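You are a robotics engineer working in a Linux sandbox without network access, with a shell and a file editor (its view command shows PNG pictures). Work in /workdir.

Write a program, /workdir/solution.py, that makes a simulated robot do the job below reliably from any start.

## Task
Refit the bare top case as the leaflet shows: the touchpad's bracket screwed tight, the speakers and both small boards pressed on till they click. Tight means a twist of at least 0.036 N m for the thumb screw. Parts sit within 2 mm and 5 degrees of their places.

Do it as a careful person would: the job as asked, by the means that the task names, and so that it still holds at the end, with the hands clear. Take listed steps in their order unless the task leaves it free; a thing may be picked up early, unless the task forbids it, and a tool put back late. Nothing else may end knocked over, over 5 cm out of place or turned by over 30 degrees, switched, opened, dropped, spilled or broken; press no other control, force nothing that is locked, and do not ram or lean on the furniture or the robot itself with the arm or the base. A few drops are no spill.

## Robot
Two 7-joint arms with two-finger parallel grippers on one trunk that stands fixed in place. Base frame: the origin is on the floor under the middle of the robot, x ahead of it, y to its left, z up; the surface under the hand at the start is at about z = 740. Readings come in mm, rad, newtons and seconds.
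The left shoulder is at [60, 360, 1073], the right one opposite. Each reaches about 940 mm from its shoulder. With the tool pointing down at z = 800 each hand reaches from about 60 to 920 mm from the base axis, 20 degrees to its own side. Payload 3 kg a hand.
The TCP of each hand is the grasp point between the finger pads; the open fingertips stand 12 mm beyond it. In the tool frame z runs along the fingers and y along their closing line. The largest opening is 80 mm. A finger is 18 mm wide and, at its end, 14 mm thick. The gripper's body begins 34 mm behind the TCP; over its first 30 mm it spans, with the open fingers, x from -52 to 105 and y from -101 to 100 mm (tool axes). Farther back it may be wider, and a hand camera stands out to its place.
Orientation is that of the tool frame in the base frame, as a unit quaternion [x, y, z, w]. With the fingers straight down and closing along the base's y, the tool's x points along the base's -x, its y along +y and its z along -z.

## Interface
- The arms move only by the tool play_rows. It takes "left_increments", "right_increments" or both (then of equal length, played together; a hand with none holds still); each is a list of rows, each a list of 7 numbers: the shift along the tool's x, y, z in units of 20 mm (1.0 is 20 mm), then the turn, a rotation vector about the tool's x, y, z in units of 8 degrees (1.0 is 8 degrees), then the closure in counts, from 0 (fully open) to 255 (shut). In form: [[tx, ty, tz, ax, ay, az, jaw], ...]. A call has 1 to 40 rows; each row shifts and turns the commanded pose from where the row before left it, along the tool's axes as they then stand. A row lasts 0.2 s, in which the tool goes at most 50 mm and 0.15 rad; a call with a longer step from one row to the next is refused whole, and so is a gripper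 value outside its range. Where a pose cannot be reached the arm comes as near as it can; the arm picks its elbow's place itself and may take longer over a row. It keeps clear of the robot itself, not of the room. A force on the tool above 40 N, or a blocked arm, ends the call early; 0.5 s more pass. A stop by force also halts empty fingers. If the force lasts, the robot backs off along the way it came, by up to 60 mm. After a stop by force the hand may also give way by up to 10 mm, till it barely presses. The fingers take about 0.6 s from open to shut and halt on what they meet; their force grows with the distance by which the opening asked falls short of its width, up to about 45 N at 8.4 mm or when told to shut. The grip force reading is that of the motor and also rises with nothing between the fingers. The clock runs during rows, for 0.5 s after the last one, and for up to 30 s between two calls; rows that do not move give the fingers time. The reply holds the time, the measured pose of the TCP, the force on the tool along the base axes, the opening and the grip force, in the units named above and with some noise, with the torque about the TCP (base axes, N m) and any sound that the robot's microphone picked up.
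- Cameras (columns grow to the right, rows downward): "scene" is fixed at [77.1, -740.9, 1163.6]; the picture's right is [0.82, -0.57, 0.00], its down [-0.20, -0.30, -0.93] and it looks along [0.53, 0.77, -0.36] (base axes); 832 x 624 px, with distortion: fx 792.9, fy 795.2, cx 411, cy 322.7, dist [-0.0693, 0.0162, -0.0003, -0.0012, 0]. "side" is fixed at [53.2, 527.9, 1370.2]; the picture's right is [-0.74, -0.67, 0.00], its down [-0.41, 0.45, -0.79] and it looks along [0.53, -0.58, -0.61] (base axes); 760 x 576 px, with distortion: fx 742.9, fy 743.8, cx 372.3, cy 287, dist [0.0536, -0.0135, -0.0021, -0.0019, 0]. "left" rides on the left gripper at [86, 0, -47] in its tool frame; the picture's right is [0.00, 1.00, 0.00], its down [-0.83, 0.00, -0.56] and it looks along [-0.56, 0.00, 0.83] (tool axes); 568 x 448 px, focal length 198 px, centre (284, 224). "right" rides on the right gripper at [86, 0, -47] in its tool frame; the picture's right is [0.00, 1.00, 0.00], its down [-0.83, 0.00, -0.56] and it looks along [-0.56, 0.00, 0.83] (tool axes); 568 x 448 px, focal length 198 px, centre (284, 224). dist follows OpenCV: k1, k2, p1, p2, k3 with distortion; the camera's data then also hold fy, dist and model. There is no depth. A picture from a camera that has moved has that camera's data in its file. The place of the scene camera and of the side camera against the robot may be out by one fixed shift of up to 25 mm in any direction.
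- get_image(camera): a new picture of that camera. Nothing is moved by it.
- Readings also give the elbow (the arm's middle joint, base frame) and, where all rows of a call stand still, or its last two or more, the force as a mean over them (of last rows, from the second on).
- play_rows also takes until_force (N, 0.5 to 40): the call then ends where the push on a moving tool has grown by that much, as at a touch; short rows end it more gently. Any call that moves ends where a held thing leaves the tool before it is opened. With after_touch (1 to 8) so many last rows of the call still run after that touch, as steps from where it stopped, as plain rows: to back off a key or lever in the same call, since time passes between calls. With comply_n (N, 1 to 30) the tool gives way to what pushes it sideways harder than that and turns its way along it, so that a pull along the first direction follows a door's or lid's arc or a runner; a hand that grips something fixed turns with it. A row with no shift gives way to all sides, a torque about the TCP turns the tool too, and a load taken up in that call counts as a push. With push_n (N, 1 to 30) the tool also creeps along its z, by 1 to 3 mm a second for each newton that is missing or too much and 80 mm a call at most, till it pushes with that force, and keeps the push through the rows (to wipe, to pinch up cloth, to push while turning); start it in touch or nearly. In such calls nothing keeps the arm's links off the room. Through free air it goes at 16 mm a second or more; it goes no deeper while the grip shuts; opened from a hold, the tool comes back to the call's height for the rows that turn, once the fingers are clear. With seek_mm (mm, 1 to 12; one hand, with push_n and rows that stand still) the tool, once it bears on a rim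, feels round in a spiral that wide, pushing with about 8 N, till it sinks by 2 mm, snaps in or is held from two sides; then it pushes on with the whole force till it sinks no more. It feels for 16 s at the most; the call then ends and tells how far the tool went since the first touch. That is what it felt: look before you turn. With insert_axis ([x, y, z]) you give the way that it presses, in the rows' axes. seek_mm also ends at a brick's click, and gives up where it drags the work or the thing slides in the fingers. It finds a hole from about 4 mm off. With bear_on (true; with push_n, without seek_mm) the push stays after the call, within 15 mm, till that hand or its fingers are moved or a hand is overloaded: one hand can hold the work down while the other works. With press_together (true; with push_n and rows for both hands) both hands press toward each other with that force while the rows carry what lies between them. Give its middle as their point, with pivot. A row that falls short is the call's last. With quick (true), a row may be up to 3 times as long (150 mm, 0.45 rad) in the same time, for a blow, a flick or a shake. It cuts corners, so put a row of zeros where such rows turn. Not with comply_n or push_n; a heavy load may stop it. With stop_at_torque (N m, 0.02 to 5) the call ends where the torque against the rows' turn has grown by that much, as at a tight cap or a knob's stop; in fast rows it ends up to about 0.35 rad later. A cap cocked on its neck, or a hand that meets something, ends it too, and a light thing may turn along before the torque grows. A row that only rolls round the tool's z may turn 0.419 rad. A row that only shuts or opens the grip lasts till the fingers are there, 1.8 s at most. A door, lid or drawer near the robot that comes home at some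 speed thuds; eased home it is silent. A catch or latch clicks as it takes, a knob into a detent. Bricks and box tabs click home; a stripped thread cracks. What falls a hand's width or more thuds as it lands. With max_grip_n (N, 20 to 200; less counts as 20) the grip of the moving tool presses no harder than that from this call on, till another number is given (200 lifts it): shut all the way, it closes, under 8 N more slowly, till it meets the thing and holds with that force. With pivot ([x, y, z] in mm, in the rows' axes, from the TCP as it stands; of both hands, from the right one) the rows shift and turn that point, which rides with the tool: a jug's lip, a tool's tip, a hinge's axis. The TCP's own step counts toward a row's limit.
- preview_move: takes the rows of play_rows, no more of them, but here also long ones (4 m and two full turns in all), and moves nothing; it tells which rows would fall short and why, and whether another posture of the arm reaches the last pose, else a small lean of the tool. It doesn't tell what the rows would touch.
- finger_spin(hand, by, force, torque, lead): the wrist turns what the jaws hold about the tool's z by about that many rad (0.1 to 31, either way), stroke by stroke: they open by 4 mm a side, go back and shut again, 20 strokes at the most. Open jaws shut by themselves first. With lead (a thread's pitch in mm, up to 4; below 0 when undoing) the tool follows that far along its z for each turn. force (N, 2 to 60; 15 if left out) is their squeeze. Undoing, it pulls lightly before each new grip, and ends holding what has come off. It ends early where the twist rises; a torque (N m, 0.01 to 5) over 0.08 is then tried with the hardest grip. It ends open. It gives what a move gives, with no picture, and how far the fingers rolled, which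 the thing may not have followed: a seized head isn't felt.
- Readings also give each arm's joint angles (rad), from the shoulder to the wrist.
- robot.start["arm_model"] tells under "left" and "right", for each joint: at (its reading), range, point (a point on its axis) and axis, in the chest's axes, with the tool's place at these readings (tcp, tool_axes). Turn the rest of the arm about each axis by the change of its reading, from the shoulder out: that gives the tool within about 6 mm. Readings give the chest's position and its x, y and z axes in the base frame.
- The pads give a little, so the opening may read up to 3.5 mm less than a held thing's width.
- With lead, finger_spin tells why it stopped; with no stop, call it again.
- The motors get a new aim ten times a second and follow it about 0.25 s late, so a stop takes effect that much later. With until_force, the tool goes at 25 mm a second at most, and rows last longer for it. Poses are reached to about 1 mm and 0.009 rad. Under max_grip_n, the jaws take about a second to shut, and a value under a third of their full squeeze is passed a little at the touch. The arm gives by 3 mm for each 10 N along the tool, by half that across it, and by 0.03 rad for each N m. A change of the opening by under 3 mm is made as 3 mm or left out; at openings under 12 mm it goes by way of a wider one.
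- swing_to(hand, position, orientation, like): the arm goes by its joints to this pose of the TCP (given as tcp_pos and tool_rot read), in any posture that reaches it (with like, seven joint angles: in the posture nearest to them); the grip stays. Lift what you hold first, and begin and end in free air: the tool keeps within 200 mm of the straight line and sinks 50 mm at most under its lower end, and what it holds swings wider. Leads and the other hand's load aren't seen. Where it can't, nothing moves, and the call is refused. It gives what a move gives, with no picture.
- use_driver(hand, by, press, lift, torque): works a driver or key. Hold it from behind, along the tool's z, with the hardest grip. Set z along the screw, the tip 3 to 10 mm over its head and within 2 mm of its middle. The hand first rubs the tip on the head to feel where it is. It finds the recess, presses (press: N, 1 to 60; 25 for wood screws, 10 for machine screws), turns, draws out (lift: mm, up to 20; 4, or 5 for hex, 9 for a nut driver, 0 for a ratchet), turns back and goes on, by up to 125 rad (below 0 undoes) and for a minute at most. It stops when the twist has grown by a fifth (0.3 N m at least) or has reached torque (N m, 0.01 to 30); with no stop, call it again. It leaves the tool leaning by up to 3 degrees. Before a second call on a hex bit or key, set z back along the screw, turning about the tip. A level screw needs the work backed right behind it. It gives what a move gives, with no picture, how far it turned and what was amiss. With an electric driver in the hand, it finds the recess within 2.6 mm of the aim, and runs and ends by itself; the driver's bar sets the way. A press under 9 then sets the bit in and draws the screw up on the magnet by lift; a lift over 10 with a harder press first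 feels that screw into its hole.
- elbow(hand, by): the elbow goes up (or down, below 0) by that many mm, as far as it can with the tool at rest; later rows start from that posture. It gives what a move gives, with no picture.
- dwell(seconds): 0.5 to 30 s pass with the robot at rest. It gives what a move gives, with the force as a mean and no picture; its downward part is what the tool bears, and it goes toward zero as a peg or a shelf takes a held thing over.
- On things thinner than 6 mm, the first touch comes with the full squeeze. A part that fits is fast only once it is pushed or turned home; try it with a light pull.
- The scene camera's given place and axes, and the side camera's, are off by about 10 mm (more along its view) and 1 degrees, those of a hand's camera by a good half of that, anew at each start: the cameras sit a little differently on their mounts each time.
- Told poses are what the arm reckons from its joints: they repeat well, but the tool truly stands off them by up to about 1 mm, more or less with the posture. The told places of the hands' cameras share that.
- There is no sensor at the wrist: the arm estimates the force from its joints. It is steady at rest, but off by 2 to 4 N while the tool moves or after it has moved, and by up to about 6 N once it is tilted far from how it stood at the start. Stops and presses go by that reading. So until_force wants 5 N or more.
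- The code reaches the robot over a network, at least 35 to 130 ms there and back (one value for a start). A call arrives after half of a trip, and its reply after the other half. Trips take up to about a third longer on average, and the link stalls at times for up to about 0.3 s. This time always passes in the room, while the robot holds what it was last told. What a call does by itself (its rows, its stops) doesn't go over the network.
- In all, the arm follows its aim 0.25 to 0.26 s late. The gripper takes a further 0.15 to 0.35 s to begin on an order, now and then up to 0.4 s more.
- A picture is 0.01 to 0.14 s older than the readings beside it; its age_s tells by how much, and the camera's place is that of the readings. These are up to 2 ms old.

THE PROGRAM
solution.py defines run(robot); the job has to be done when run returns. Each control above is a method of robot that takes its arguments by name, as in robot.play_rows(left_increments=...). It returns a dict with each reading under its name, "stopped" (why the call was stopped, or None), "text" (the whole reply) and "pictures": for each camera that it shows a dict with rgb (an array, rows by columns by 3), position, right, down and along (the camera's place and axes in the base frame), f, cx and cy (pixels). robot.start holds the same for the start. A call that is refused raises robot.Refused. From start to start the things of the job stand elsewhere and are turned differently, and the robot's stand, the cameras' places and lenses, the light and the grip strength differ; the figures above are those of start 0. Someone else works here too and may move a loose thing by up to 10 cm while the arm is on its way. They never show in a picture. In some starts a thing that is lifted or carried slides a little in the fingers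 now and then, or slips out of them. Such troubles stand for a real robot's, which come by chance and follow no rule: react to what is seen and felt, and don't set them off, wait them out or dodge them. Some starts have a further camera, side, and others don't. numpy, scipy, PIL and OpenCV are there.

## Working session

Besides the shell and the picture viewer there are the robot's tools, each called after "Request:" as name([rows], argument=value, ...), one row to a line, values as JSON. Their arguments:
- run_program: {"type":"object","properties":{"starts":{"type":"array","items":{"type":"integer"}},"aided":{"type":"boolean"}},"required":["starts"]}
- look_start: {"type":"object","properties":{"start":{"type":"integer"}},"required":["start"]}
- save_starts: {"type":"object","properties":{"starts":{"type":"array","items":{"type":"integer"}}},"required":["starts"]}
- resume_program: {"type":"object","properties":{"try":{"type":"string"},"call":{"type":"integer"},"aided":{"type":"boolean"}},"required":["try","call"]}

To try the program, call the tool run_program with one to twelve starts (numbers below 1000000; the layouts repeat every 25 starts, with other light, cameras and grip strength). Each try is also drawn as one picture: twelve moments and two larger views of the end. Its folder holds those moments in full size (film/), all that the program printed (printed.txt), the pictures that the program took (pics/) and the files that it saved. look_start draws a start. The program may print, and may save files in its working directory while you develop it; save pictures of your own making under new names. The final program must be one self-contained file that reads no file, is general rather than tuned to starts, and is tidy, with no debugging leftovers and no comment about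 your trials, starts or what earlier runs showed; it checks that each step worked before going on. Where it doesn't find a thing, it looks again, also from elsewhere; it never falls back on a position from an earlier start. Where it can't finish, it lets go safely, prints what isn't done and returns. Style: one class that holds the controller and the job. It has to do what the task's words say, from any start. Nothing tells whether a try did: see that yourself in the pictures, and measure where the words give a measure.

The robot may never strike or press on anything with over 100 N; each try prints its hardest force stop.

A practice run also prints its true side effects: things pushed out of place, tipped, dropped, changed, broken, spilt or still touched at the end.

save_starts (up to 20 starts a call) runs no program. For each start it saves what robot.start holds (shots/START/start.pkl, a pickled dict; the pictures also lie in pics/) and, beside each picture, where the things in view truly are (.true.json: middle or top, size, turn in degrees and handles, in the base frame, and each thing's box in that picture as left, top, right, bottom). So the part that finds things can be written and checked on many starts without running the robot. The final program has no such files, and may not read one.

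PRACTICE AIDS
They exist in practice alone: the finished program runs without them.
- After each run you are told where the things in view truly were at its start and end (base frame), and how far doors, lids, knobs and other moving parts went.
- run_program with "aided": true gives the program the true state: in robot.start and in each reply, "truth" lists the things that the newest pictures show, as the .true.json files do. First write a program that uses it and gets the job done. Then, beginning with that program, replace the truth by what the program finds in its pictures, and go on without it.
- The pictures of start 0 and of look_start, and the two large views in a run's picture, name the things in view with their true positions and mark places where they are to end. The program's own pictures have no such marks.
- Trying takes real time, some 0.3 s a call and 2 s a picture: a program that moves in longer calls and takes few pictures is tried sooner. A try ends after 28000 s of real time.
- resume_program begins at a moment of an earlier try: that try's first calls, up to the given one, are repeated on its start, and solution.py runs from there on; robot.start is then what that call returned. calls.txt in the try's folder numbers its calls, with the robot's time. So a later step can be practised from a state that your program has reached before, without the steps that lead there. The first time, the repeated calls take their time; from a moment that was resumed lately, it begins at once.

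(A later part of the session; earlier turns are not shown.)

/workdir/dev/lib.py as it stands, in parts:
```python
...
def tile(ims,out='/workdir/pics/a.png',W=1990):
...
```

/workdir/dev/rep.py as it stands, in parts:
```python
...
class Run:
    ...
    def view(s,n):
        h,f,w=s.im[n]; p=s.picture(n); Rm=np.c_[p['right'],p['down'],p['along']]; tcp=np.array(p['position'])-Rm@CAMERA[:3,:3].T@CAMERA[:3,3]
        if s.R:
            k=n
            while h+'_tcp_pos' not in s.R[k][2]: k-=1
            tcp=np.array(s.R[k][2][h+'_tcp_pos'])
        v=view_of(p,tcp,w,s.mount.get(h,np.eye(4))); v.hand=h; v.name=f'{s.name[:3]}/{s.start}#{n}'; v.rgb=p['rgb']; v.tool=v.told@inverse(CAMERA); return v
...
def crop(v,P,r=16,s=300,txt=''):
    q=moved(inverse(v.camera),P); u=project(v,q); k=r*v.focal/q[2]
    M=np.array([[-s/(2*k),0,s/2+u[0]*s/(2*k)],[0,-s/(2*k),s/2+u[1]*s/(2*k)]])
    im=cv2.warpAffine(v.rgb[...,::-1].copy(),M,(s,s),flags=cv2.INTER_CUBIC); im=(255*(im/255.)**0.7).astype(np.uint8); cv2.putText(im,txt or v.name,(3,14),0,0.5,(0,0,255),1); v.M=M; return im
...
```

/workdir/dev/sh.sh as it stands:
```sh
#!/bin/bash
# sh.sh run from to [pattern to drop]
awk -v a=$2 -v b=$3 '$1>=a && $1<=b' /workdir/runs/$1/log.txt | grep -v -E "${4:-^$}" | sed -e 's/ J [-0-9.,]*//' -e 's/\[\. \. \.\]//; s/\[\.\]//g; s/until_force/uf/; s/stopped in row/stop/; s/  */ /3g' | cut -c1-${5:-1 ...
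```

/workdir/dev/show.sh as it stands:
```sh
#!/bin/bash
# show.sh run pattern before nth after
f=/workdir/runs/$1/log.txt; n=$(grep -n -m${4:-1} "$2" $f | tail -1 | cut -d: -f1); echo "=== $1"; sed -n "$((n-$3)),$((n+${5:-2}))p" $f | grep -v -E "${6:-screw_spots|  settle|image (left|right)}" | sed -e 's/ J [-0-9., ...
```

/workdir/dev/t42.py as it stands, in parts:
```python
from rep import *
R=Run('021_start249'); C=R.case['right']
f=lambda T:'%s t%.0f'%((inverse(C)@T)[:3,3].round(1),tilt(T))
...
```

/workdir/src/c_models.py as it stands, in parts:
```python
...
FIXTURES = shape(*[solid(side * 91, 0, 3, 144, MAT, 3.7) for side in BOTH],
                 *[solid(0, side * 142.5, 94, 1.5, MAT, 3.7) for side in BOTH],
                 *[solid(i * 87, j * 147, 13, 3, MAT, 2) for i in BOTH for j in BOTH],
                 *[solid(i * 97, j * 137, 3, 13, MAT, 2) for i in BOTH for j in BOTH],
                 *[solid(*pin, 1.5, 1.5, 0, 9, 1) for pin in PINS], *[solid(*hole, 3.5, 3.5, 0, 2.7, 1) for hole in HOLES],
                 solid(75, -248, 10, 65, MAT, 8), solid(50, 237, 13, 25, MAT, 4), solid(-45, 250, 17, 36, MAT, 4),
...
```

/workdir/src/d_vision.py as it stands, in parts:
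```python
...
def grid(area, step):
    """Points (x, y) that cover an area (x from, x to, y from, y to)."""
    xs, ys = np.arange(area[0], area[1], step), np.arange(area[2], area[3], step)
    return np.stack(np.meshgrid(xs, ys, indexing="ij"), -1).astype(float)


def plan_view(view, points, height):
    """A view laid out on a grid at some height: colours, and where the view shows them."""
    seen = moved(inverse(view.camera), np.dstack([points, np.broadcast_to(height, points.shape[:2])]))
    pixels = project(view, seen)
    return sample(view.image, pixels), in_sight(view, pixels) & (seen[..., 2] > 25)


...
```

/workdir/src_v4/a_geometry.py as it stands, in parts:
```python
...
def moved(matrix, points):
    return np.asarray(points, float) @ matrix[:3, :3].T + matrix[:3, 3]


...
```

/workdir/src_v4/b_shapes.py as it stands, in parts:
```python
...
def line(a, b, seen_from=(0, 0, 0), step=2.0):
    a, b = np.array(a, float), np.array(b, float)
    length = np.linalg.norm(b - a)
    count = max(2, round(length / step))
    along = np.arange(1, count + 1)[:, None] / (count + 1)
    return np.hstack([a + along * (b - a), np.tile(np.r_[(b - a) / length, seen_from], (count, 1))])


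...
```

Request:
run_program(starts=[250,252,253,255,256,257,259,262,263,264,267,270])

```text
start 250: the program ran to its end; ended at 1124 s after 547 calls; force stops 0; side effects: none; picture: runs/023_start250/film.png
truly, at the start (base frame, mm): touchpad middle [607.0, 178.0, 762.0], turned 90.0 degrees; steel bracket middle [530.0, 220.0, 760.0], turned -93.0 degrees; keyboard support bar middle [470.0, -305.0, 760.0], turned -88.0 degrees; thumb screw middle [517.0, -58.0, 754.0], turned 4.0 degrees; thumb screw middle [434.0, -350.0, 754.0], turned -64.0 degrees; thumb screw middle [535.0, -16.0, 754.0], turned -160.0 degrees; thumb screw middle [555.0, -67.0, 758.0], turned 69.0 degrees; speaker middle [440.0, 170.0, 761.0], turned -82.0 degrees; speaker middle [440.0, 270.0, 761.0], turned -96.0 degrees; power button board middle [565.0, -245.0, 761.0], turned -90.0 degrees; port board middle [565.0, -335.0, 760.0], turned -90.0 degrees; bare top case middle [575.0, -30.0, 754.0], turned -90.0 degrees; data lead middle [577.0, -600.0, 743.0]; blue job board middle [540.0, -30.0, 766.0], turned -90.0 degrees; test drive middle [665.0, 460.0, 794.0], turned -90.0 degrees; data plug middle [711.0, -571.0, 745.0], turned -90.0 degrees
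truly, at the end (base frame, mm): touchpad middle [526.0, -30.0, 756.0], turned -90.0 degrees; steel bracket middle [526.0, -30.0, 759.0], turned -90.0 degrees; keyboard support bar middle [621.0, -30.0, 757.0], turned -90.0 degrees; thumb screw middle [543.0, 24.0, 758.0], turned -16.0 degrees; thumb screw middle [507.0, -85.0, 758.0], turned -131.0 degrees; thumb screw middle [507.0, 24.0, 758.0], turned -100.0 degrees; thumb screw middle [543.0, -85.0, 758.0], turned -129.0 degrees; speaker middle [506.0, -135.0, 757.0], turned -90.0 degrees; speaker middle [506.0, 75.0, 757.0], turned -90.0 degrees; power button board middle [544.0, 75.0, 758.0], turned -90.0 degrees; port board middle [544.0, -135.0, 758.0], turned -90.0 degrees; data lead middle [577.0, -600.0, 743.0]; test drive middle [665.0, 460.0, 794.0], turned -90.0 degrees; graphics card middle [683.0, 515.0, 775.0], turned 0.0 degrees; power lead middle [577.0, -725.0, 743.0]; memory module middle [685.0, 567.0, 760.0], turned -90.0 degrees
The top case is refitted.
t 1124.2 cpu 85

start 252: the program ran to its end; ended at 1136 s after 532 calls; force stops 0; side effects: none; picture: runs/023_start252/film.png
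truly, at the start (base frame, mm): touchpad middle [799.0, -2.0, 762.0], turned -92.0 degrees; steel bracket middle [680.0, 270.0, 760.0], turned -93.0 degrees; keyboard support bar middle [620.0, -255.0, 760.0], turned -88.0 degrees; thumb screw middle [530.0, 3.0, 754.0], turned 130.0 degrees; thumb screw middle [584.0, -101.0, 754.0], turned 145.0 degrees; thumb screw middle [686.0, -160.0, 754.0], turned 48.0 degrees; thumb screw middle [781.0, -341.0, 754.0], turned 78.0 degrees; speaker middle [590.0, 220.0, 761.0], turned -82.0 degrees; speaker middle [590.0, 320.0, 761.0], turned -96.0 degrees; power button board middle [715.0, -195.0, 760.0], turned -90.0 degrees; port board middle [715.0, -285.0, 760.0], turned -90.0 degrees; blue job board middle [690.0, 20.0, 766.0], turned -90.0 degrees; bare top case middle [725.0, 20.0, 754.0], turned -90.0 degrees; test drive middle [815.0, 510.0, 794.0], turned -90.0 degrees; top case leaflet middle [1032.0, 37.0, 873.0], turned -89.0 degrees
truly, at the end (base frame, mm): touchpad middle [675.0, 20.0, 756.0], turned -90.0 degrees; steel bracket middle [675.0, 19.0, 759.0], turned -90.0 degrees; keyboard support bar middle [771.0, 20.0, 757.0], turned -90.0 degrees; thumb screw middle [693.0, 74.0, 758.0], turned -177.0 degrees; thumb screw middle [657.0, 74.0, 758.0], turned -147.0 degrees; thumb screw middle [693.0, -35.0, 758.0], turned -84.0 degrees; thumb screw middle [657.0, -35.0, 758.0], turned 2.0 degrees; speaker middle [656.0, -85.0, 757.0], turned -90.0 degrees; speaker middle [656.0, 125.0, 757.0], turned -90.0 degrees; power button board middle [694.0, 125.0, 758.0], turned -90.0 degrees; port board middle [694.0, -85.0, 758.0], turned -90.0 degrees
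thumb screw 2: it has slipped out of the fingers
support bar: it has slipped out of the fingers
The top case is refitted.
t 1136.0 cpu 143

start 253: the program ran to its end; ended at 994 s after 498 calls; force stops 0; side effects: none; picture: runs/023_start253/film.png
truly, at the start (base frame, mm): touchpad middle [700.0, 194.0, 760.0], turned 36.0 degrees; steel bracket middle [580.0, 270.0, 760.0], turned -93.0 degrees; keyboard support bar middle [520.0, -255.0, 760.0], turned -88.0 degrees; thumb screw middle [746.0, -308.0, 754.0], turned -145.0 degrees; thumb screw middle [714.0, -331.0, 754.0], turned -128.0 degrees; thumb screw middle [457.0, -92.0, 754.0], turned 86.0 degrees; thumb screw middle [653.0, -326.0, 754.0], turned -4.0 degrees; speaker middle [490.0, 220.0, 761.0], turned -82.0 degrees; speaker middle [490.0, 320.0, 761.0], turned -96.0 degrees; power button board middle [615.0, -195.0, 761.0], turned -90.0 degrees; port board middle [615.0, -285.0, 760.0], turned -90.0 degrees; blue job board middle [590.0, 20.0, 766.0], turned -90.0 degrees; bare top case middle [625.0, 20.0, 754.0], turned -90.0 degrees; data lead middle [627.0, -550.0, 743.0]; top case leaflet middle [932.0, 115.0, 873.0], turned -91.0 degrees
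truly, at the end (base frame, mm): touchpad middle [575.0, 20.0, 756.0], turned -90.0 degrees; steel bracket middle [575.0, 20.0, 759.0], turned -90.0 degrees; keyboard support bar middle [671.0, 21.0, 757.0], turned -90.0 degrees; thumb screw middle [593.0, -35.0, 758.0], turned 137.0 degrees; thumb screw middle [557.0, -35.0, 758.0], turned 158.0 degrees; thumb screw middle [593.0, 74.0, 758.0], turned 135.0 degrees; thumb screw middle [557.0, 74.0, 758.0], turned -80.0 degrees; speaker middle [556.0, -85.0, 757.0], turned -90.0 degrees; speaker middle [556.0, 125.0, 757.0], turned -90.0 degrees; power button board middle [594.0, 125.0, 758.0], turned -90.0 degrees; port board middle [594.0, -85.0, 758.0], turned -90.0 degrees; data lead middle [627.0, -550.0, 743.0]; power lead middle [626.0, -675.0, 743.0]; test drive middle [715.0, 510.0, 794.0], turned -90.0 degrees; graphics card middle [733.0, 565.0, 775.0], turned 0.0 degrees
The top case is refitted.
t 993.6 cpu 74

start 255: the program ran to its end; ended at 1063 s after 526 calls; force stops 0; side effects: none; picture: runs/023_start255/film.png
truly, at the start (base frame, mm): touchpad middle [734.0, 275.0, 758.0], turned -83.0 degrees; steel bracket middle [630.0, 220.0, 760.0], turned -93.0 degrees; keyboard support bar middle [570.0, -305.0, 760.0], turned -88.0 degrees; thumb screw middle [660.0, 22.0, 758.0], turned 22.0 degrees; thumb screw middle [528.0, -43.0, 754.0], turned -158.0 degrees; thumb screw middle [517.0, -90.0, 754.0], turned -162.0 degrees; thumb screw middle [651.0, -43.0, 758.0], turned -104.0 degrees; speaker middle [540.0, 170.0, 761.0], turned -82.0 degrees; speaker middle [540.0, 270.0, 761.0], turned -96.0 degrees; power button board middle [665.0, -245.0, 760.0],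 turned -90.0 degrees; port board middle [665.0, -335.0, 760.0], turned -90.0 degrees; blue job board middle [640.0, -30.0, 766.0], turned -90.0 degrees; bare top case middle [675.0, -30.0, 754.0], turned -90.0 degrees; test drive middle [765.0, 460.0, 794.0], turned -90.0 degrees
truly, at the end (base frame, mm): touchpad middle [623.0, -28.0, 756.0], turned -90.0 degrees; steel bracket middle [623.0, -29.0, 759.0], turned -90.0 degrees; keyboard support bar middle [719.0, -28.0, 757.0], turned -90.0 degrees; thumb screw middle [605.0, -83.0, 758.0], turned 12.0 degrees; thumb screw middle [605.0, 26.0, 758.0], turned -101.0 degrees; thumb screw middle [641.0, -83.0, 758.0], turned -102.0 degrees; thumb screw middle [641.0, 26.0, 758.0], turned -138.0 degrees; speaker middle [604.0, -134.0, 757.0], turned -90.0 degrees; speaker middle [604.0, 76.0, 757.0], turned -90.0 degrees; power button board middle [642.0, 76.0, 758.0], turned -90.0 degrees; port board middle [642.0, -134.0, 758.0], turned -90.0 degrees; data lead middle [677.0, -600.0, 743.0]
The top case is refitted.
t 1062.6 cpu 72

start 256: the program ran to its end; ended at 988 s after 491 calls; force stops 0; side effects: none; picture: runs/023_start256/film.png
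truly, at the start (base frame, mm): touchpad middle [747.0, 311.0, 762.0], turned -168.0 degrees; steel bracket middle [630.0, 320.0, 760.0], turned -93.0 degrees; keyboard support bar middle [570.0, -205.0, 760.0], turned -88.0 degrees; thumb screw middle [605.0, -38.0, 758.0], turned 68.0 degrees; thumb screw middle [450.0, -89.0, 746.0], turned -114.0 degrees; thumb screw middle [778.0, -297.0, 754.0], turned -37.0 degrees; thumb screw middle [702.0, -218.0, 754.0], turned -80.0 degrees; speaker middle [540.0, 270.0, 761.0], turned -82.0 degrees; speaker middle [540.0, 370.0, 761.0], turned -96.0 degrees; power button board middle [665.0, -145.0, 760.0], turned -90.0 degrees; port board middle [665.0, -235.0, 760.0], turned -90.0 degrees; blue job board middle [640.0, 70.0, 766.0], turned -90.0 degrees; bare top case middle [675.0, 70.0, 754.0], turned -90.0 degrees; data lead middle [677.0, -500.0, 743.0]; data plug middle [811.0, -471.0, 745.0], turned -90.0 degrees; top case leaflet middle [944.0, -20.0, 873.0], turned -86.0 degrees
truly, at the end (base frame, mm): touchpad middle [624.0, 71.0, 756.0], turned -90.0 degrees; steel bracket middle [625.0, 70.0, 759.0], turned -90.0 degrees; keyboard support bar middle [721.0, 70.0, 757.0], turned -90.0 degrees; thumb screw middle [643.0, 125.0, 758.0], turned 108.0 degrees; thumb screw middle [607.0, 125.0, 758.0], turned 44.0 degrees; thumb screw middle [607.0, 16.0, 758.0], turned -110.0 degrees; thumb screw middle [643.0, 16.0, 758.0], turned -131.0 degrees; speaker middle [606.0, -35.0, 757.0], turned -90.0 degrees; speaker middle [606.0, 175.0, 757.0], turned -90.0 degrees; power button board middle [644.0, 175.0, 758.0], turned -90.0 degrees; port board middle [644.0, -35.0, 758.0], turned -90.0 degrees; data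 lead middle [677.0, -500.0, 743.0]; power lead middle [677.0, -625.0, 743.0]
The top case is refitted.
t 988.4 cpu 74

start 257: the program ran to its end; ended at 991 s after 488 calls; force stops 0; side effects: none; picture: runs/023_start257/film.png
truly, at the start (base frame, mm): touchpad middle [700.0, 338.0, 762.0], turned -52.0 degrees; steel bracket middle [580.0, 370.0, 760.0], turned -93.0 degrees; keyboard support bar middle [520.0, -155.0, 760.0], turned -88.0 degrees; thumb screw middle [469.0, 11.0, 754.0], turned -62.0 degrees; thumb screw middle [422.0, -148.0, 754.0], turned 21.0 degrees; thumb screw middle [555.0, 5.0, 758.0], turned -40.0 degrees; thumb screw middle [738.0, -173.0, 754.0], turned 30.0 degrees; speaker middle [490.0, 320.0, 761.0], turned -82.0 degrees; speaker middle [490.0, 420.0, 761.0], turned -96.0 degrees; power button board middle [615.0, -95.0, 760.0], turned -90.0 degrees; port board middle [615.0, -185.0, 760.0], turned -90.0 degrees; data lead middle [627.0, -450.0, 743.0]; blue job board middle [590.0, 120.0, 766.0], turned -90.0 degrees; data plug middle [760.0, -421.0, 745.0], turned -90.0 degrees; bare top case middle [625.0, 120.0, 754.0], turned -90.0 degrees; data plug middle [760.0, -479.0, 745.0], turned -90.0 degrees
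truly, at the end (base frame, mm): touchpad middle [574.0, 119.0, 756.0], turned -90.0 degrees; steel bracket middle [574.0, 120.0, 759.0], turned -90.0 degrees; keyboard support bar middle [670.0, 119.0, 757.0], turned -90.0 degrees; thumb screw middle [556.0, 174.0, 758.0], turned 4.0 degrees; thumb screw middle [592.0, 65.0, 758.0], turned 102.0 degrees; thumb screw middle [592.0, 174.0, 758.0], turned 10.0 degrees; thumb screw middle [556.0, 65.0, 758.0], turned -47.0 degrees; speaker middle [556.0, 14.0, 757.0], turned -90.0 degrees; speaker middle [555.0, 224.0, 757.0], turned -90.0 degrees; power button board middle [593.0, 224.0, 758.0], turned -90.0 degrees; port board middle [594.0, 14.0, 758.0], turned -90.0 degrees; data lead middle [627.0, -450.0, 743.0]; power lead middle [626.0, -575.0, 743.0]; test drive middle [715.0, 610.0, 794.0], turned -90.0 degrees
The top case is refitted.
t 990.6 cpu 103

start 259: the program ran to its end; ended at 1063 s after 529 calls; force stops 0; side effects: none; picture: runs/023_start259/film.png
truly, at the start (base frame, mm): touchpad middle [729.0, 229.0, 761.0], turned -143.0 degrees; steel bracket middle [630.0, 320.0, 760.0], turned -93.0 degrees; keyboard support bar middle [570.0, -205.0, 760.0], turned -88.0 degrees; thumb screw middle [636.0, -1.0, 758.0], turned -10.0 degrees; thumb screw middle [538.0, -278.0, 754.0], turned -97.0 degrees; thumb screw middle [795.0, -249.0, 754.0], turned -44.0 degrees; thumb screw middle [819.0, -214.0, 746.0], turned -109.0 degrees; speaker middle [540.0, 270.0, 761.0], turned -82.0 degrees; speaker middle [540.0, 370.0, 761.0], turned -96.0 degrees; power button board middle [665.0, -145.0, 760.0], turned -90.0 degrees; port board middle [665.0, -235.0, 760.0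], turned -90.0 degrees; blue job board middle [640.0, 70.0, 766.0], turned -90.0 degrees; bare top case middle [675.0, 70.0, 754.0], turned -90.0 degrees; data lead middle [677.0, -500.0, 743.0]; data plug middle [811.0, -471.0, 745.0], turned -90.0 degrees
truly, at the end (base frame, mm): touchpad middle [625.0, 71.0, 756.0], turned -90.0 degrees; steel bracket middle [626.0, 70.0, 759.0], turned -90.0 degrees; keyboard support bar middle [570.0, -205.0, 760.0], turned -88.0 degrees; thumb screw middle [643.0, 125.0, 758.0], turned -85.0 degrees; thumb screw middle [608.0, 16.0, 758.0], turned -167.0 degrees; thumb screw middle [644.0, 16.0, 758.0], turned -135.0 degrees; thumb screw middle [607.0, 125.0, 758.0], turned 130.0 degrees; speaker middle [607.0, -34.0, 757.0], turned -90.0 degrees; speaker middle [606.0, 176.0, 757.0], turned -90.0 degrees; power button board middle [644.0, 176.0, 758.0], turned -90.0 degrees; port board middle [653.0, -130.0, 758.0], turned -89.0 degrees; data lead middle [677.0, -500.0, 743.0]; power lead middle [677.0, -625.0, 743.0]
port board: it has slipped out of the fingers
port board: no grip reaches the part
port board: no grip reaches the part
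port board: no grip reaches the part
port board: no grip reaches the part
port board: no grip reaches the part
port board: no grip reaches the part
port board: no grip reaches the part
port board: no grip reaches the part
port board: no grip reaches the part
port board: no grip reaches the part
port board: no grip reaches the part
Not done: port board, support bar
t 1063.2 cpu 81

start 262: the program ran to its end; ended at 1116 s after 537 calls; force stops 0; side effects: none; picture: runs/023_start262/film.png
truly, at the start (base frame, mm): touchpad middle [788.0, 155.0, 756.0], turned 107.0 degrees; steel bracket middle [630.0, 220.0, 760.0], turned -93.0 degrees; keyboard support bar middle [570.0, -305.0, 760.0], turned -88.0 degrees; thumb screw middle [593.0, -143.0, 758.0], turned -4.0 degrees; thumb screw middle [786.0, -211.0, 754.0], turned 151.0 degrees; thumb screw middle [682.0, -23.0, 759.0], turned -168.0 degrees; thumb screw middle [626.0, -395.0, 754.0], turned 177.0 degrees; speaker middle [540.0, 170.0, 761.0], turned -82.0 degrees; speaker middle [540.0, 270.0, 761.0], turned -96.0 degrees; power button board middle [665.0, -245.0, 760.0], turned -90.0 degrees; port board middle [665.0, -335.0, 760.0], turned -90.0 degrees; blue job board middle [640.0, -30.0, 766.0], turned -90.0 degrees; bare top case middle [675.0, -30.0, 754.0], turned -90.0 degrees
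truly, at the end (base frame, mm): touchpad middle [625.0, -29.0, 756.0], turned -90.0 degrees; steel bracket middle [625.0, -30.0, 759.0], turned -90.0 degrees; keyboard support bar middle [721.0, -29.0, 757.0], turned -90.0 degrees; thumb screw middle [607.0, 25.0, 758.0], turned 50.0 degrees; thumb screw middle [643.0, -84.0, 758.0], turned 76.0 degrees; thumb screw middle [643.0, 25.0, 758.0], turned -118.0 degrees; thumb screw middle [607.0, -84.0, 758.0], turned 97.0 degrees; speaker middle [606.0, 76.0, 757.0], turned -90.0 degrees; speaker middle [606.0, -134.0, 757.0], turned -90.0 degrees; power button board middle [644.0, 76.0, 758.0], turned -90.0 degrees; port board middle [644.0, -134.0, 758.0], turned -90.0 degrees; data lead middle [677.0, -600.0, 743.0]
thumb screw 2: row 1 steps farther than a row can; nothing moved
The top case is refitted.
t 1116.4 cpu 80

start 263: the program ran to its end; ended at 1009 s after 497 calls; force stops 0; side effects: none; picture: runs/023_start263/film.png
truly, at the start (base frame, mm): touchpad middle [740.0, 189.0, 755.0], turned -64.0 degrees; steel bracket middle [580.0, 220.0, 760.0], turned -93.0 degrees; keyboard support bar middle [520.0, -305.0, 760.0], turned -88.0 degrees; thumb screw middle [473.0, -127.0, 754.0], turned 141.0 degrees; thumb screw middle [651.0, -416.0, 754.0], turned -168.0 degrees; thumb screw middle [480.0, -95.0, 754.0], turned -170.0 degrees; thumb screw middle [460.0, -344.0, 754.0], turned -25.0 degrees; speaker middle [490.0, 170.0, 761.0], turned -82.0 degrees; speaker middle [490.0, 270.0, 761.0], turned -96.0 degrees; power button board middle [615.0, -245.0, 760.0], turned -90.0 degrees; port board middle [615.0, -335.0, 760.0], turned -90.0 degrees; blue job board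 middle [590.0, -30.0, 766.0], turned -90.0 degrees; bare top case middle [625.0, -30.0, 754.0], turned -90.0 degrees; data lead middle [627.0, -600.0, 743.0]
truly, at the end (base frame, mm): touchpad middle [575.0, -29.0, 756.0], turned -90.0 degrees; steel bracket middle [575.0, -30.0, 759.0], turned -90.0 degrees; keyboard support bar middle [672.0, -29.0, 757.0], turned -90.0 degrees; thumb screw middle [557.0, 25.0, 758.0], turned -160.0 degrees; thumb screw middle [557.0, -84.0, 758.0], turned 87.0 degrees; thumb screw middle [593.0, 25.0, 758.0], turned -108.0 degrees; thumb screw middle [593.0, -84.0, 758.0], turned -99.0 degrees; speaker middle [556.0, -135.0, 757.0], turned -90.0 degrees; speaker middle [556.0, 75.0, 757.0], turned -90.0 degrees; power button board middle [594.0, 75.0, 758.0], turned -90.0 degrees; port board middle [594.0, -135.0, 758.0], turned -90.0 degrees; data lead middle [627.0, -600.0, 743.0]; test drive middle [715.0, 460.0, 794.0], turned -90.0 degrees; power lead middle [626.0, -725.0, 743.0]; graphics card middle [733.0, 515.0, 775.0], turned 0.0 degrees
The top case is refitted.
t 1008.5 cpu 75

start 264: the program ran to its end; ended at 1047 s after 525 calls; force stops 0; side effects: none; picture: runs/023_start264/film.png
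truly, at the start (base frame, mm): touchpad middle [746.0, 400.0, 759.0], turned -31.0 degrees; steel bracket middle [630.0, 370.0, 760.0], turned -93.0 degrees; keyboard support bar middle [570.0, -155.0, 760.0], turned -88.0 degrees; thumb screw middle [664.0, -1.0, 758.0], turned -83.0 degrees; thumb screw middle [617.0, -220.0, 754.0], turned 9.0 degrees; thumb screw middle [668.0, 51.0, 759.0], turned -63.0 degrees; thumb screw middle [824.0, -100.0, 746.0], turned 53.0 degrees; speaker middle [540.0, 320.0, 761.0], turned -82.0 degrees; speaker middle [540.0, 420.0, 761.0], turned -96.0 degrees; power button board middle [665.0, -95.0, 760.0], turned -90.0 degrees; port board middle [665.0, -185.0, 760.0], turned -90.0 degrees; blue job board middle [640.0, 120.0, 766.0], turned -90.0 degrees; bare top case middle [675.0, 120.0, 754.0], turned -90.0 degrees; data lead middle [677.0, -450.0, 743.0]; data plug middle [811.0, -421.0, 745.0], turned -90.0 degrees
truly, at the end (base frame, mm): touchpad middle [625.0, 119.0, 756.0], turned -90.0 degrees; steel bracket middle [625.0, 119.0, 759.0], turned -90.0 degrees; keyboard support bar middle [721.0, 120.0, 757.0], turned -90.0 degrees; thumb screw middle [643.0, 174.0, 758.0], turned 15.0 degrees; thumb screw middle [607.0, 65.0, 758.0], turned -83.0 degrees; thumb screw middle [607.0, 174.0, 758.0], turned -82.0 degrees; thumb screw middle [643.0, 65.0, 758.0], turned -75.0 degrees; speaker middle [606.0, 15.0, 757.0], turned -90.0 degrees; speaker middle [605.0, 225.0, 757.0], turned -90.0 degrees; power button board middle [643.0, 225.0, 758.0], turned -90.0 degrees; port board middle [644.0, 15.0, 758.0], turned -90.0 degrees; data lead middle [677.0, -450.0, 743.0]; power lead middle [676.0, -575.0, 743.0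]
The top case is refitted.
t 1046.8 cpu 75

start 267: the program ran to its end; ended at 1054 s after 509 calls; force stops 0; side effects: none; picture: runs/023_start267/film.png
truly, at the start (base frame, mm): touchpad middle [744.0, 142.0, 759.0], turned -4.0 degrees; steel bracket middle [580.0, 370.0, 760.0], turned -93.0 degrees; keyboard support bar middle [520.0, -155.0, 760.0], turned -88.0 degrees; thumb screw middle [657.0, -277.0, 746.0], turned 75.0 degrees; thumb screw middle [744.0, -264.0, 754.0], turned 63.0 degrees; thumb screw middle [565.0, 7.0, 758.0], turned 98.0 degrees; thumb screw middle [474.0, -183.0, 754.0], turned 20.0 degrees; speaker middle [490.0, 320.0, 761.0], turned -82.0 degrees; speaker middle [490.0, 420.0, 761.0], turned -96.0 degrees; power button board middle [615.0, -95.0, 760.0], turned -90.0 degrees; port board middle [615.0, -185.0, 760.0], turned -90.0 degrees; bare top case middle [625.0, 120.0, 754.0], turned -90.0 degrees; blue job board middle [590.0, 120.0, 766.0], turned -90.0 degrees; data lead middle [627.0, -450.0, 743.0]; top case leaflet middle [938.0, 141.0, 873.0], turned -82.0 degrees; data plug middle [761.0, -421.0, 745.0], turned -90.0 degrees
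truly, at the end (base frame, mm): touchpad middle [575.0, 120.0, 756.0], turned -90.0 degrees; steel bracket middle [575.0, 120.0, 759.0], turned -90.0 degrees; keyboard support bar middle [671.0, 120.0, 757.0], turned -90.0 degrees; thumb screw middle [593.0, 66.0, 758.0], turned -127.0 degrees; thumb screw middle [557.0, 66.0, 758.0], turned -17.0 degrees; thumb screw middle [593.0, 175.0, 758.0], turned 159.0 degrees; thumb screw middle [557.0, 175.0, 758.0], turned 97.0 degrees; speaker middle [556.0, 15.0, 757.0], turned -90.0 degrees; speaker middle [556.0, 225.0, 757.0], turned -90.0 degrees; power button board middle [594.0, 226.0, 758.0], turned -90.0 degrees; port board middle [594.0, 16.0, 758.0], turned -90.0 degrees; data lead middle [627.0, -450.0, 743.0]; power lead middle [626.0, -575.0, 743.0]; test drive middle [715.0, 610.0, 794.0], turned -90.0 degrees
The top case is refitted.
t 1053.8 cpu 114

start 270: the program ran to its end; ended at 1143 s after 563 calls; force stops 0; side effects: none; picture: runs/023_start270/film.png
truly, at the start (base frame, mm): touchpad middle [793.0, 254.0, 761.0], turned -17.0 degrees; steel bracket middle [680.0, 320.0, 760.0], turned -93.0 degrees; keyboard support bar middle [620.0, -205.0, 760.0], turned -88.0 degrees; thumb screw middle [546.0, -170.0, 754.0], turned -150.0 degrees; thumb screw middle [565.0, 55.0, 754.0], turned -75.0 degrees; thumb screw middle [749.0, -166.0, 754.0], turned 95.0 degrees; thumb screw middle [802.0, -89.0, 754.0], turned -44.0 degrees; speaker middle [590.0, 270.0, 761.0], turned -82.0 degrees; speaker middle [590.0, 370.0, 761.0], turned -96.0 degrees; power button board middle [715.0, -145.0, 760.0], turned -90.0 degrees; port board middle [715.0, -235.0, 760.0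], turned -90.0 degrees; blue job board middle [690.0, 70.0, 766.0], turned -90.0 degrees; bare top case middle [725.0, 70.0, 754.0], turned -90.0 degrees
truly, at the end (base frame, mm): touchpad middle [676.0, 70.0, 756.0], turned -90.0 degrees; steel bracket middle [675.0, 70.0, 759.0], turned -90.0 degrees; keyboard support bar middle [772.0, 70.0, 757.0], turned -90.0 degrees; thumb screw middle [657.0, 16.0, 758.0], turned 109.0 degrees; thumb screw middle [693.0, 125.0, 758.0], turned -24.0 degrees; thumb screw middle [693.0, 16.0, 758.0], turned 43.0 degrees; thumb screw middle [657.0, 125.0, 758.0], turned -174.0 degrees; speaker middle [656.0, -34.0, 757.0], turned -90.0 degrees; speaker middle [656.0, 176.0, 757.0], turned -90.0 degrees; power button board middle [694.0, 176.0, 758.0], turned -90.0 degrees; port board middle [694.0, -34.0, 758.0], turned -90.0 degrees; data lead middle [727.0, -500.0, 743.0]
thumb screw 2: the fingers have missed it
thumb screw 2: it has slipped out of the fingers
The top case is refitted.
t 1143.0 cpu 85
```

```bash
cd /workdir && dev/show.sh 023_start259 'slipped' 4 1 26 'screw_spots|  settle|fit CASE' | cut -c1-160; dev/show.sh 023_start262 'REFUSED' 8 1 6 | cut -c1-200; grep "fit CASE" runs/023_start255/log.txt | awk '{print $1, $(NF-5),$(NF-4),$(NF-3),$(NF-2),$NF}' | head -70 | awk 'NR>6{printf "%s %s %s; ", $1,$2,$3}'
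```

```text
=== 023_start259
 990.3    #482 r 2 <-11.3 -312.1 44.0 y89.8 t0.2> w 11.8 F [1.7, -0.1, 1.1] 
 991.3   lower_onto <-31.1 -105.0 2.0 y0.0 t0.0>
 991.3    line_up <-31.1 -105.0 2.0 y0.0 t0.0>
 991.3     #483 r 9 <-27.0 -158.4 42.2 y90.2 t0.2> w 0.0 F [0.0, -0.3, 0.2] stop 6 (right hand): the held thing left the tool; the commanded pose is now the mea
 993.1    line_up !! RuntimeError('it has slipped out of the fingers')
 993.1   lower_onto !! RuntimeError('it has slipped out of the fingers')
 993.1  install !! RuntimeError('it has slipped out of the fingers')
 993.1  install port <-31.1 -105.0 2.0 y0.0 t0.0>
 993.1   make_room port<-22.9 -191.2 0.1 y0.1 t0.0> <-31.1 -105.0 2.0 y0.0 t0.0>
 993.1   plan port<-22.9 -191.2 0.1 y0.1 t0.0> [20] [[<-31.1 -105.0 2.0 y0.0 t0.0> 0]] -> plan(right c0.6 w13 <-31.1 -105.0 2.0 y0.0 t0.0>) 
 993.1   examine port<-22.9 -191.2 0.1 y0.1 t0.0> right
 993.1    #484 r 4 <-15.8 -147.0 39.9 y80.1 t0.3> w 79.7 F [0.0, 0.0, 0.8] 
 994.7    #485 image right
 994.7    #486 r 18 <11.9 -220.1 40.3 y-40.0 t0.2> w 79.7 F [-0.3, 0.1, 2.5] 
 999.0    #487 image right
 999.0    recognise port<-22.9 -191.2 0.1 y0.1 t0.0>
 999.0     fit_part port <-22.9 -191.2 0.1 y0.1 t0.0> [. .] [10] -> [<-21.2 -191.5 -0.0 y-178.4 t0.0> 0.27] 
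 999.0     find_part port [. .] [4] 752.22 [10] -> [<-21.2 -200.8 1.9 y1.3 t26.0> 0.81] 
 999.0    recognise -> <-21.2 -200.8 1.9 y1.3 t26.0> 
 999.0   sits port<-21.2 -200.8 1.9 y1.3 t26.0> <-31.1 -105.0 2.0 y0.0 t0.0>
 999.0   sits -> False 
 999.0   plan port<-21.2 -200.8 1.9 y1.3 t26.0> [20] [[<-31.1 -105.0 2.0 y0.0 t0.0> 0]] -> None 
 999.0   set_aside port<-21.2 -200.8 1.9 y1.3 t26.0>
 999.0    plan port<-21.2 -200.8 1.9 y1.3 t26.0> [20] [72] -> None 
 999.0    plan port<-21.2 -200.8 1.9 y1.3 t26.0> [80] [72] -> None 
 999.0   set_aside !! RuntimeError('no grip reaches the part')
 999.0  install !! RuntimeError('no grip reaches the part')
 999.0  install port <-31.1 -105.0 2.0 y0.0 t0.0>
 999.0   make_room port<-21.2 -200.8 1.9 y1.3 t26.0> <-31.1 -105.0 2.0 y0.0 t0.0>
 999.0   plan port<-21.2 -200.8 1.9 y1.3 t26.0> [20] [[<-31.1 -105.0 2.0 y0.0 t0.0> 0]] -> None 
 999.0   examine port<-21.2 -200.8 1.9 y1.3 t26.0> None
=== 023_start262
 373.3    #202 l 10 <-68.2 54.0 20.8 y-45.5 t0.4> w 8.6 F [-1.4, -0.6, 0.5] 
 376.9    #203 l 10 <-67.9 53.9 20.6 y-45.3 t0.5> w 8.6 F [0.6, -4.2, -1.8] 
 380.6    #204 l 10 <-68.1 53.9 20.4 y-45.9 t0.4> w 8.6 F [4.0, -3.7, -0.1] 
 384.2    #205 l 10 <-68.0 53.8 20.8 y-45.7 t0.4> w 8.6 F [-0.7, 0.2, 2.0] 
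 388.0    #206 l 10 <-68.1 53.9 20.9 y-45.8 t0.4> w 8.6 F [-1.0, -0.4, 2.5] 
 391.8    #207 l 10 <-68.0 54.1 20.9 y-45.4 t0.4> w 8.6 F [2.2, -2.0, 1.0] 
 395.5    #208 l 10 <-68.1 54.0 20.8 y-45.5 t0.3> w 8.6 F [-1.0, -1.4, 0.9] 
 399.3    #209 l 10 <-68.8 53.9 21.6 y-33.4 t0.3> w 0.0 F [-0.8, -0.4, 0.6] stop 10 (left hand): the held thing left the tool; the commanded pose is now the measured one
 403.4    #210 play_rows REFUSED row 1 steps farther than a row can; nothing moved
 403.4   run_down !! Refused('row 1 steps farther than a row can; nothing moved')
 403.4  fasten !! Refused('row 1 steps farther than a row can; nothing moved')
 403.4  #211 l 3 <-68.6 53.7 21.6 y-33.6 t0.3> w 6.1 F [-0.8, -0.3, 0.9] 
 404.8  #212 l 4 <-68.9 53.7 46.4 y-33.6 t0.3> w 6.1 F [-0.1, -1.5, 0.0] 
 406.2  fasten <-68.2 54.5 10.5 y0.0 t0.0>
 406.2   tighten screw<-68.5 54.3 9.4 y0.1 t0.2>
30.5 [<0.0 0.0; 63.3 [<-0.0 0.0; 229.4 [<0.1 -0.4; 230.8 [<0.1 0.3; 245.3 [<0.1 -0.0; 265.9 [<0.0 -0.0; 267.3 [<0.1 0.0; 282.3 [<-0.3 -0.1; 308.9 [<-0.3 0.4; 310.6 [<-0.1 -0.2; 421.8 [<-0.3 0.6; 449.6 [<-0.0 0.3; 451.4 [<-0.6 -0.1; 565.4 [<-0.4 -0.1; 589.5 [<-0.1 0.6; 591.1 [<0.3 -0.2; 701.1 [<-0.3 -0.5; 728.2 [<-0.2 0.5; 729.8 [<0.1 -0.3; 842.9 [<-0.2 -0.0; 864.0 [<-0.1 0.6; 865.4 [<-0.0 0.1; 886.7 [<0.3 -0.4; 904.9 [<-0.2 -0.2; 906.3 [<0.1 0.2; 927.4 [<0.0 0.1; 954.3 [<0.0 1.0; 954.3 [<-1.9 1.1; 954.3 [<-2.0 10.8; 954.3 [<-1.9 1.2; 955.8 [<-0.2 0.1; 976.1 [<0.0 -0.2; 996.0 [<-0.0 0.3; 997.4 [<0.1 -0.3; 1018.5 [<0.0 0.1; 1038.8 [<0.1 0.3; 1040.2 [<-0.0 0.1; 1057.7 [<-0.2 -0.4; 
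```

```bash
cd /workdir && cat > dev/t41.py <<'E'
from rep import *
R=Run('023_start259'); P=np.array([653,-130,758.]); ns=list(R.im)[-4:]
tile([crop(R.view(n),P,55,450) for n in ns[:3]],'/workdir/pics/t41.png',1350)
E
cd dev && python t41.py
```

```text
(no output)
```

View /workdir/pics/t41.png

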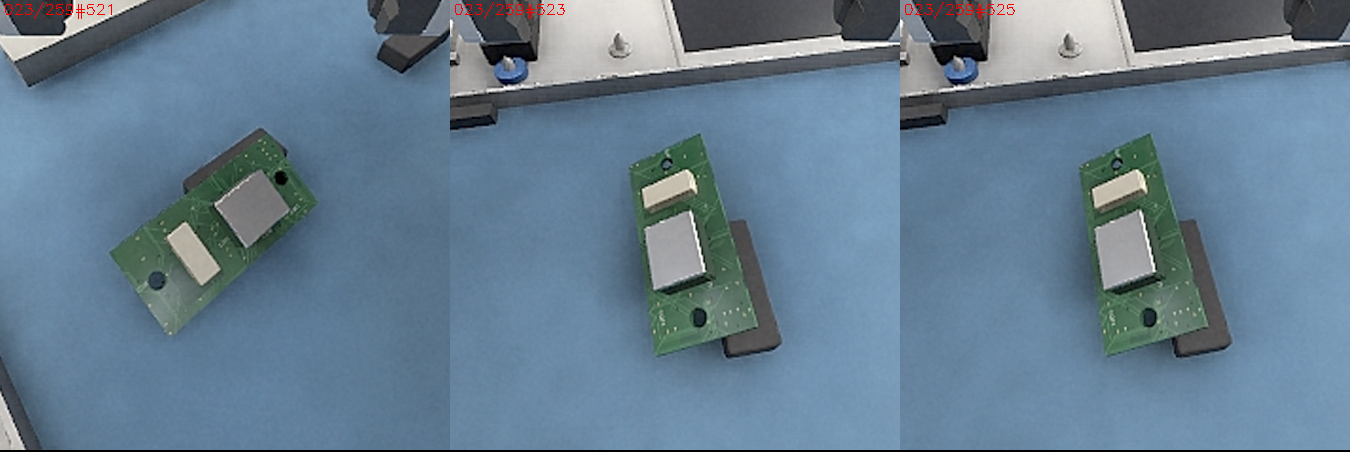

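```bash
cd /workdir && cat > dev/t46.py <<'E'
from rep import *
R=Run('021_start249'); C=R.case['right']
views=[R.view(n) for n in R.im if 704<=n<=749]
R2=Run('023_start259'); C2=R2.case['right']; v2=[R2.view(n) for n in list(R2.im)[-40:]]
R3=Run('023_start257'); C3=R3.case['right']; v3=[R3.view(n) for n in list(R3.im)[-12:]]
def mosaic(views,C,area,z=3.5,s=0.4):
    g=grid(area,s); P=moved(C,np.dstack([g,g[...,0]*0+z])); tot=0;W=1e-9
    for v in views:
        col,sh=plan_view(v,P[...,:2],P[0,0,2]); d=np.linalg.norm((P-v.camera[:3,3])*(1.5,1.5,1),axis=2); w=sh*(100/d)**12
        tot=tot+col*w[...,None]; W=W+w
    im=(tot/W[...,None])[...,::-1].clip(0,255).astype(np.uint8).copy()
    for x,y,a,b,lo,hi,r in FIXTURES.solids: cv2.rectangle(im,(int((y-b-area[2])/s),int((x-a-area[0])/s)),(int((y+b-area[2])/s),int((x+a-area[0])/s)),(0,255,255))
    for x in range(-200,140,20): cv2.putText(im,str(x),(0,int((x-area[0])/s)+4),0,.4,(0,0,255))
    for y in range(int(area[2])//20*20,int(area[3]),20): cv2.line(im,(int((y-area[2])/s),0),(int((y-area[2])/s),6),(0,0,255)); cv2.putText(im,str(y),(int((y-area[2])/s)-14,18),0,.4,(0,0,255))
    return im
cv2.imwrite('/workdir/pics/t46.png',np.hstack([mosaic(v2+[],C2,(-210,150,-400,-140)),mosaic(views,R.case['left'],(-210,150,140,400))]))
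E
cd dev && python t46.py
```

```text
(no output)
```

View /workdir/pics/t46.png

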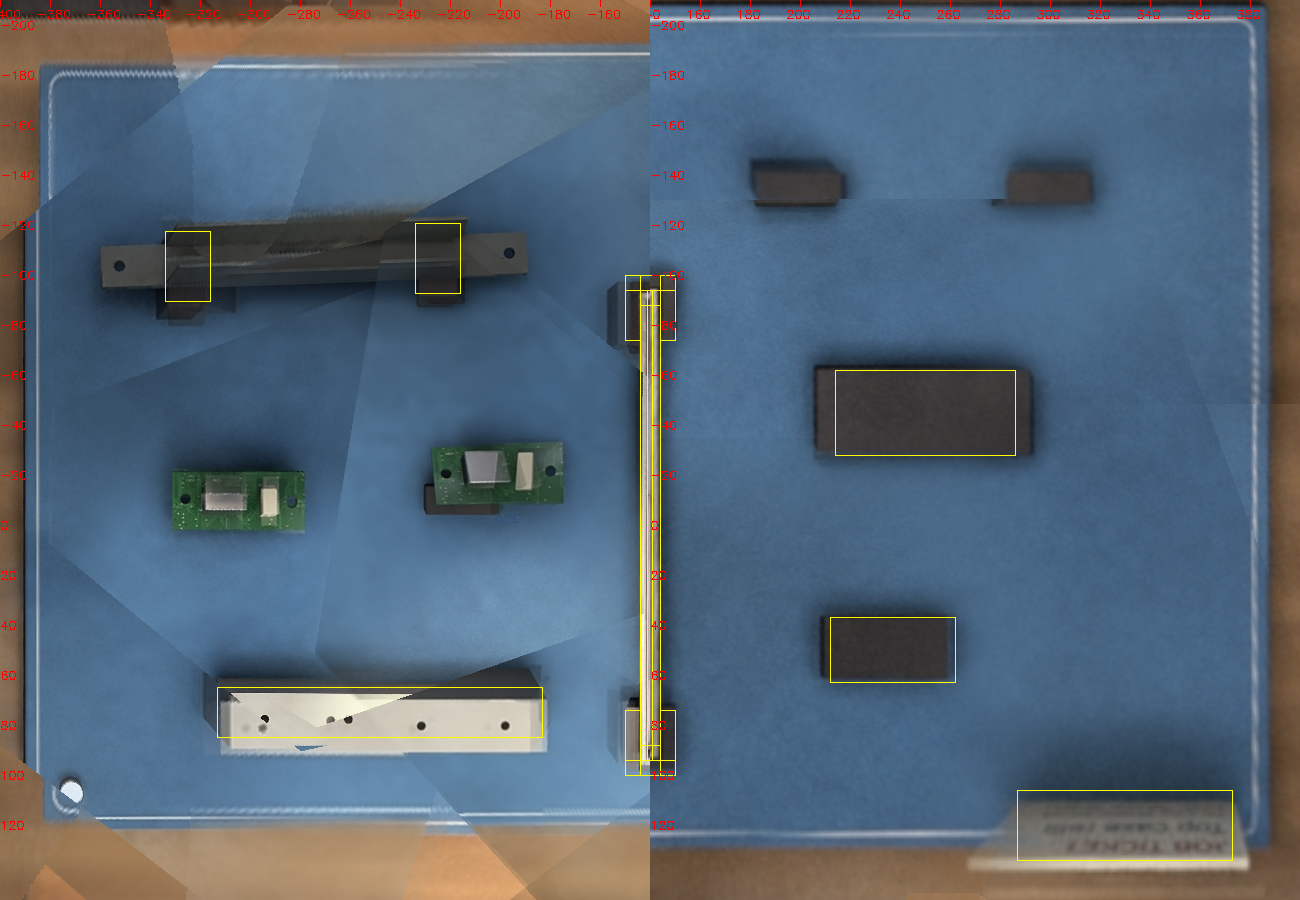

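```bash
cd /workdir && dev/sh.sh 023_start255 900 956 'image|fit (sp|pow|CASE)|fit_part|refit|recognise|settle|plan|confirm' 150 | head -60
```

```text
 900.6    #420 l 2 <-135.4 200.5 46.1 y-82.1 t0.2> w 15.7 F [2.5, 1.7, 0.5] 
 901.7   lower_onto <-69.0 -105.0 0.2 y0.0 t0.0>
 901.7    line_up <-69.0 -105.0 0.2 y0.0 t0.0>
 901.7     #421 l 13 <-68.9 -104.6 42.1 y-89.8 t0.2> w 15.7 F [0.5, 2.0, 0.2] 
 904.9     #423 l 3 <-68.4 -103.9 28.4 y-89.8 t0.2> w 15.7 F [0.6, 1.4, 0.2] 
 906.3      #425 l 1 <-68.2 -104.2 28.7 y-89.8 t0.2> w 15.7 F [0.7, 1.4, 0.3] 
 907.3      #426 l 1 <-69.0 -104.9 27.5 y-89.8 t0.2> w 15.7 F [1.7, 1.6, 0.4] 
 908.1    #427 l 7 <-68.7 -104.5 18.7 y-89.8 t0.2> w 15.7 F [1.4, 2.0, 1.3] uf=6 stop 7 (left hand): FORCE
 910.1    height_over <-69.0 -105.0 0.2 y0.0 t0.0> -> 1.29 
 910.1    height_over <-69.0 -105.0 0.2 y0.0 t0.0> -> 1.29 
 910.1    height_over <-69.0 -105.0 0.2 y0.0 t0.0> -> 1.29 
 910.1   press_on <-69.0 -105.0 0.2 y0.0 t0.0>
 910.1    #428 l 15 <-68.4 -104.9 18.6 y-89.8 t0.2> w 15.7 F [1.6, 2.3, 1.4] uf=16 stop 10 (left hand): FORCE
 912.7    #429 l 15 <-68.5 -105.1 17.3 y-89.8 t0.1> w 15.7 F [0.7, 1.5, 1.5] uf=26 heard: snap | stop 15 (left hand): FORCE
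 916.3   release 
 916.3    #430 l 3 <-69.2 -104.5 17.0 y-89.8 t0.1> w 18.7 F [1.0, 1.2, 0.3] 
 917.5    #431 l 3 <-69.2 -104.5 20.9 y-89.8 t0.1> w 18.7 F [1.5, 1.8, 0.5] 
 918.7    #432 l 3 <-69.1 -104.5 20.8 y-89.8 t0.1> w 24.6 F [1.5, 1.8, 0.4] 
 920.1    #433 l 4 <-69.2 -104.8 46.0 y-89.8 t0.3> w 24.6 F [1.3, 0.7, 0.9] 
 921.6   examine speaker<-68.5 -105.3 0.1 y0.2 t0.1> left
 921.6    #434 l 3 <-75.4 -148.7 39.5 y-100.0 t0.3> w 80.0 F [2.0, 2.5, 1.9] 
 923.0    #436 l 18 <-25.1 -89.3 39.9 y20.0 t0.1> w 80.0 F [0.0, 0.4, -0.2] 
 927.4   sits speaker<-68.9 -105.0 0.2 y-0.1 t0.0> <-69.0 -105.0 0.2 y0.0 t0.0>
 927.4   sits -> True 
 927.4  install -> True 
 927.4 persist -> True 
 927.4 persist power button board f
 927.4  install power <-31.1 105.0 2.0 y0.0 t0.0>
 927.4   make_room power<-7.6 -216.3 3.3 y0.2 t0.0> <-31.1 105.0 2.0 y0.0 t0.0>
 927.4   examine power<-7.6 -216.3 3.3 y0.2 t0.0> right
 927.4    #438 l 18 <-325.3 527.7 236.6 y-9.8 t0.3> w 80.0 F [2.5, 1.8, 0.2] 
 931.9    #439 r 13 <36.0 -202.1 43.6 y19.8 t0.3> w 80.0 F [-0.1, -0.3, 0.1] 
 935.1    #441 r 18 <-44.3 -186.4 44.4 y139.8 t0.3> w 80.0 F [0.2, 0.6, -0.3] 
 939.5   sits power<-11.6 -213.1 4.2 y-0.1 t0.1> <-31.1 105.0 2.0 y0.0 t0.0>
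 939.5   sits -> False 
 939.5    #443 r 9 <-11.6 -209.1 45.8 y89.6 t0.1> w 36.8 F [-0.3, 0.6, -0.3] 
 942.2    come_down right <-11.7 -208.7 19.5 y90.0 t0.0>
 942.2      #445 r 3 <-11.1 -208.9 30.7 y89.6 t0.1> w 19.8 F [0.2, -0.3, 0.1] 
 943.6      #446 r 1 <-11.5 -209.1 29.4 y89.6 t0.1> w 19.8 F [0.2, -0.3, -0.2] 
 944.4      #447 r 1 <-11.5 -209.1 29.6 y89.6 t0.1> w 19.8 F [0.3, -0.3, -0.3] 
 945.3     #448 r 5 <-11.1 -208.9 19.6 y89.6 t0.1> w 19.8 F [0.3, -0.2, 0.1] uf=6 
 946.9    #449 r 3 <-11.2 -208.9 19.7 y89.6 t0.1> w 10.9 F [0.3, -0.1, 0.2] max_grip_n=200 
 948.6   lift right
 948.6    #450 r 4 <-11.5 -209.2 31.0 y89.6 t0.1> w 10.7 F [-0.2, 0.5, -0.8] uf=15 
 950.0    #451 r 2 <-11.4 -208.8 44.2 y89.6 t0.1> w 10.7 F [0.3, -0.4, -0.2] 
 951.0   lower_onto <-31.1 105.0 2.0 y0.0 t0.0>
 951.0    line_up <-31.1 105.0 2.0 y0.0 t0.0>
 951.0     #452 r 13 <-30.0 109.0 42.5 y89.6 t0.2> w 10.7 F [0.1, -0.6, 0.8] 
 954.3     #454 r 3 <-29.8 108.8 27.4 y89.6 t0.2> w 10.7 F [-0.2, -0.1, 0.2] 
 955.8      #456 r 1 <-29.6 108.7 27.1 y89.6 t0.2> w 10.7 F [-0.1, 0.0, 0.2] 
```

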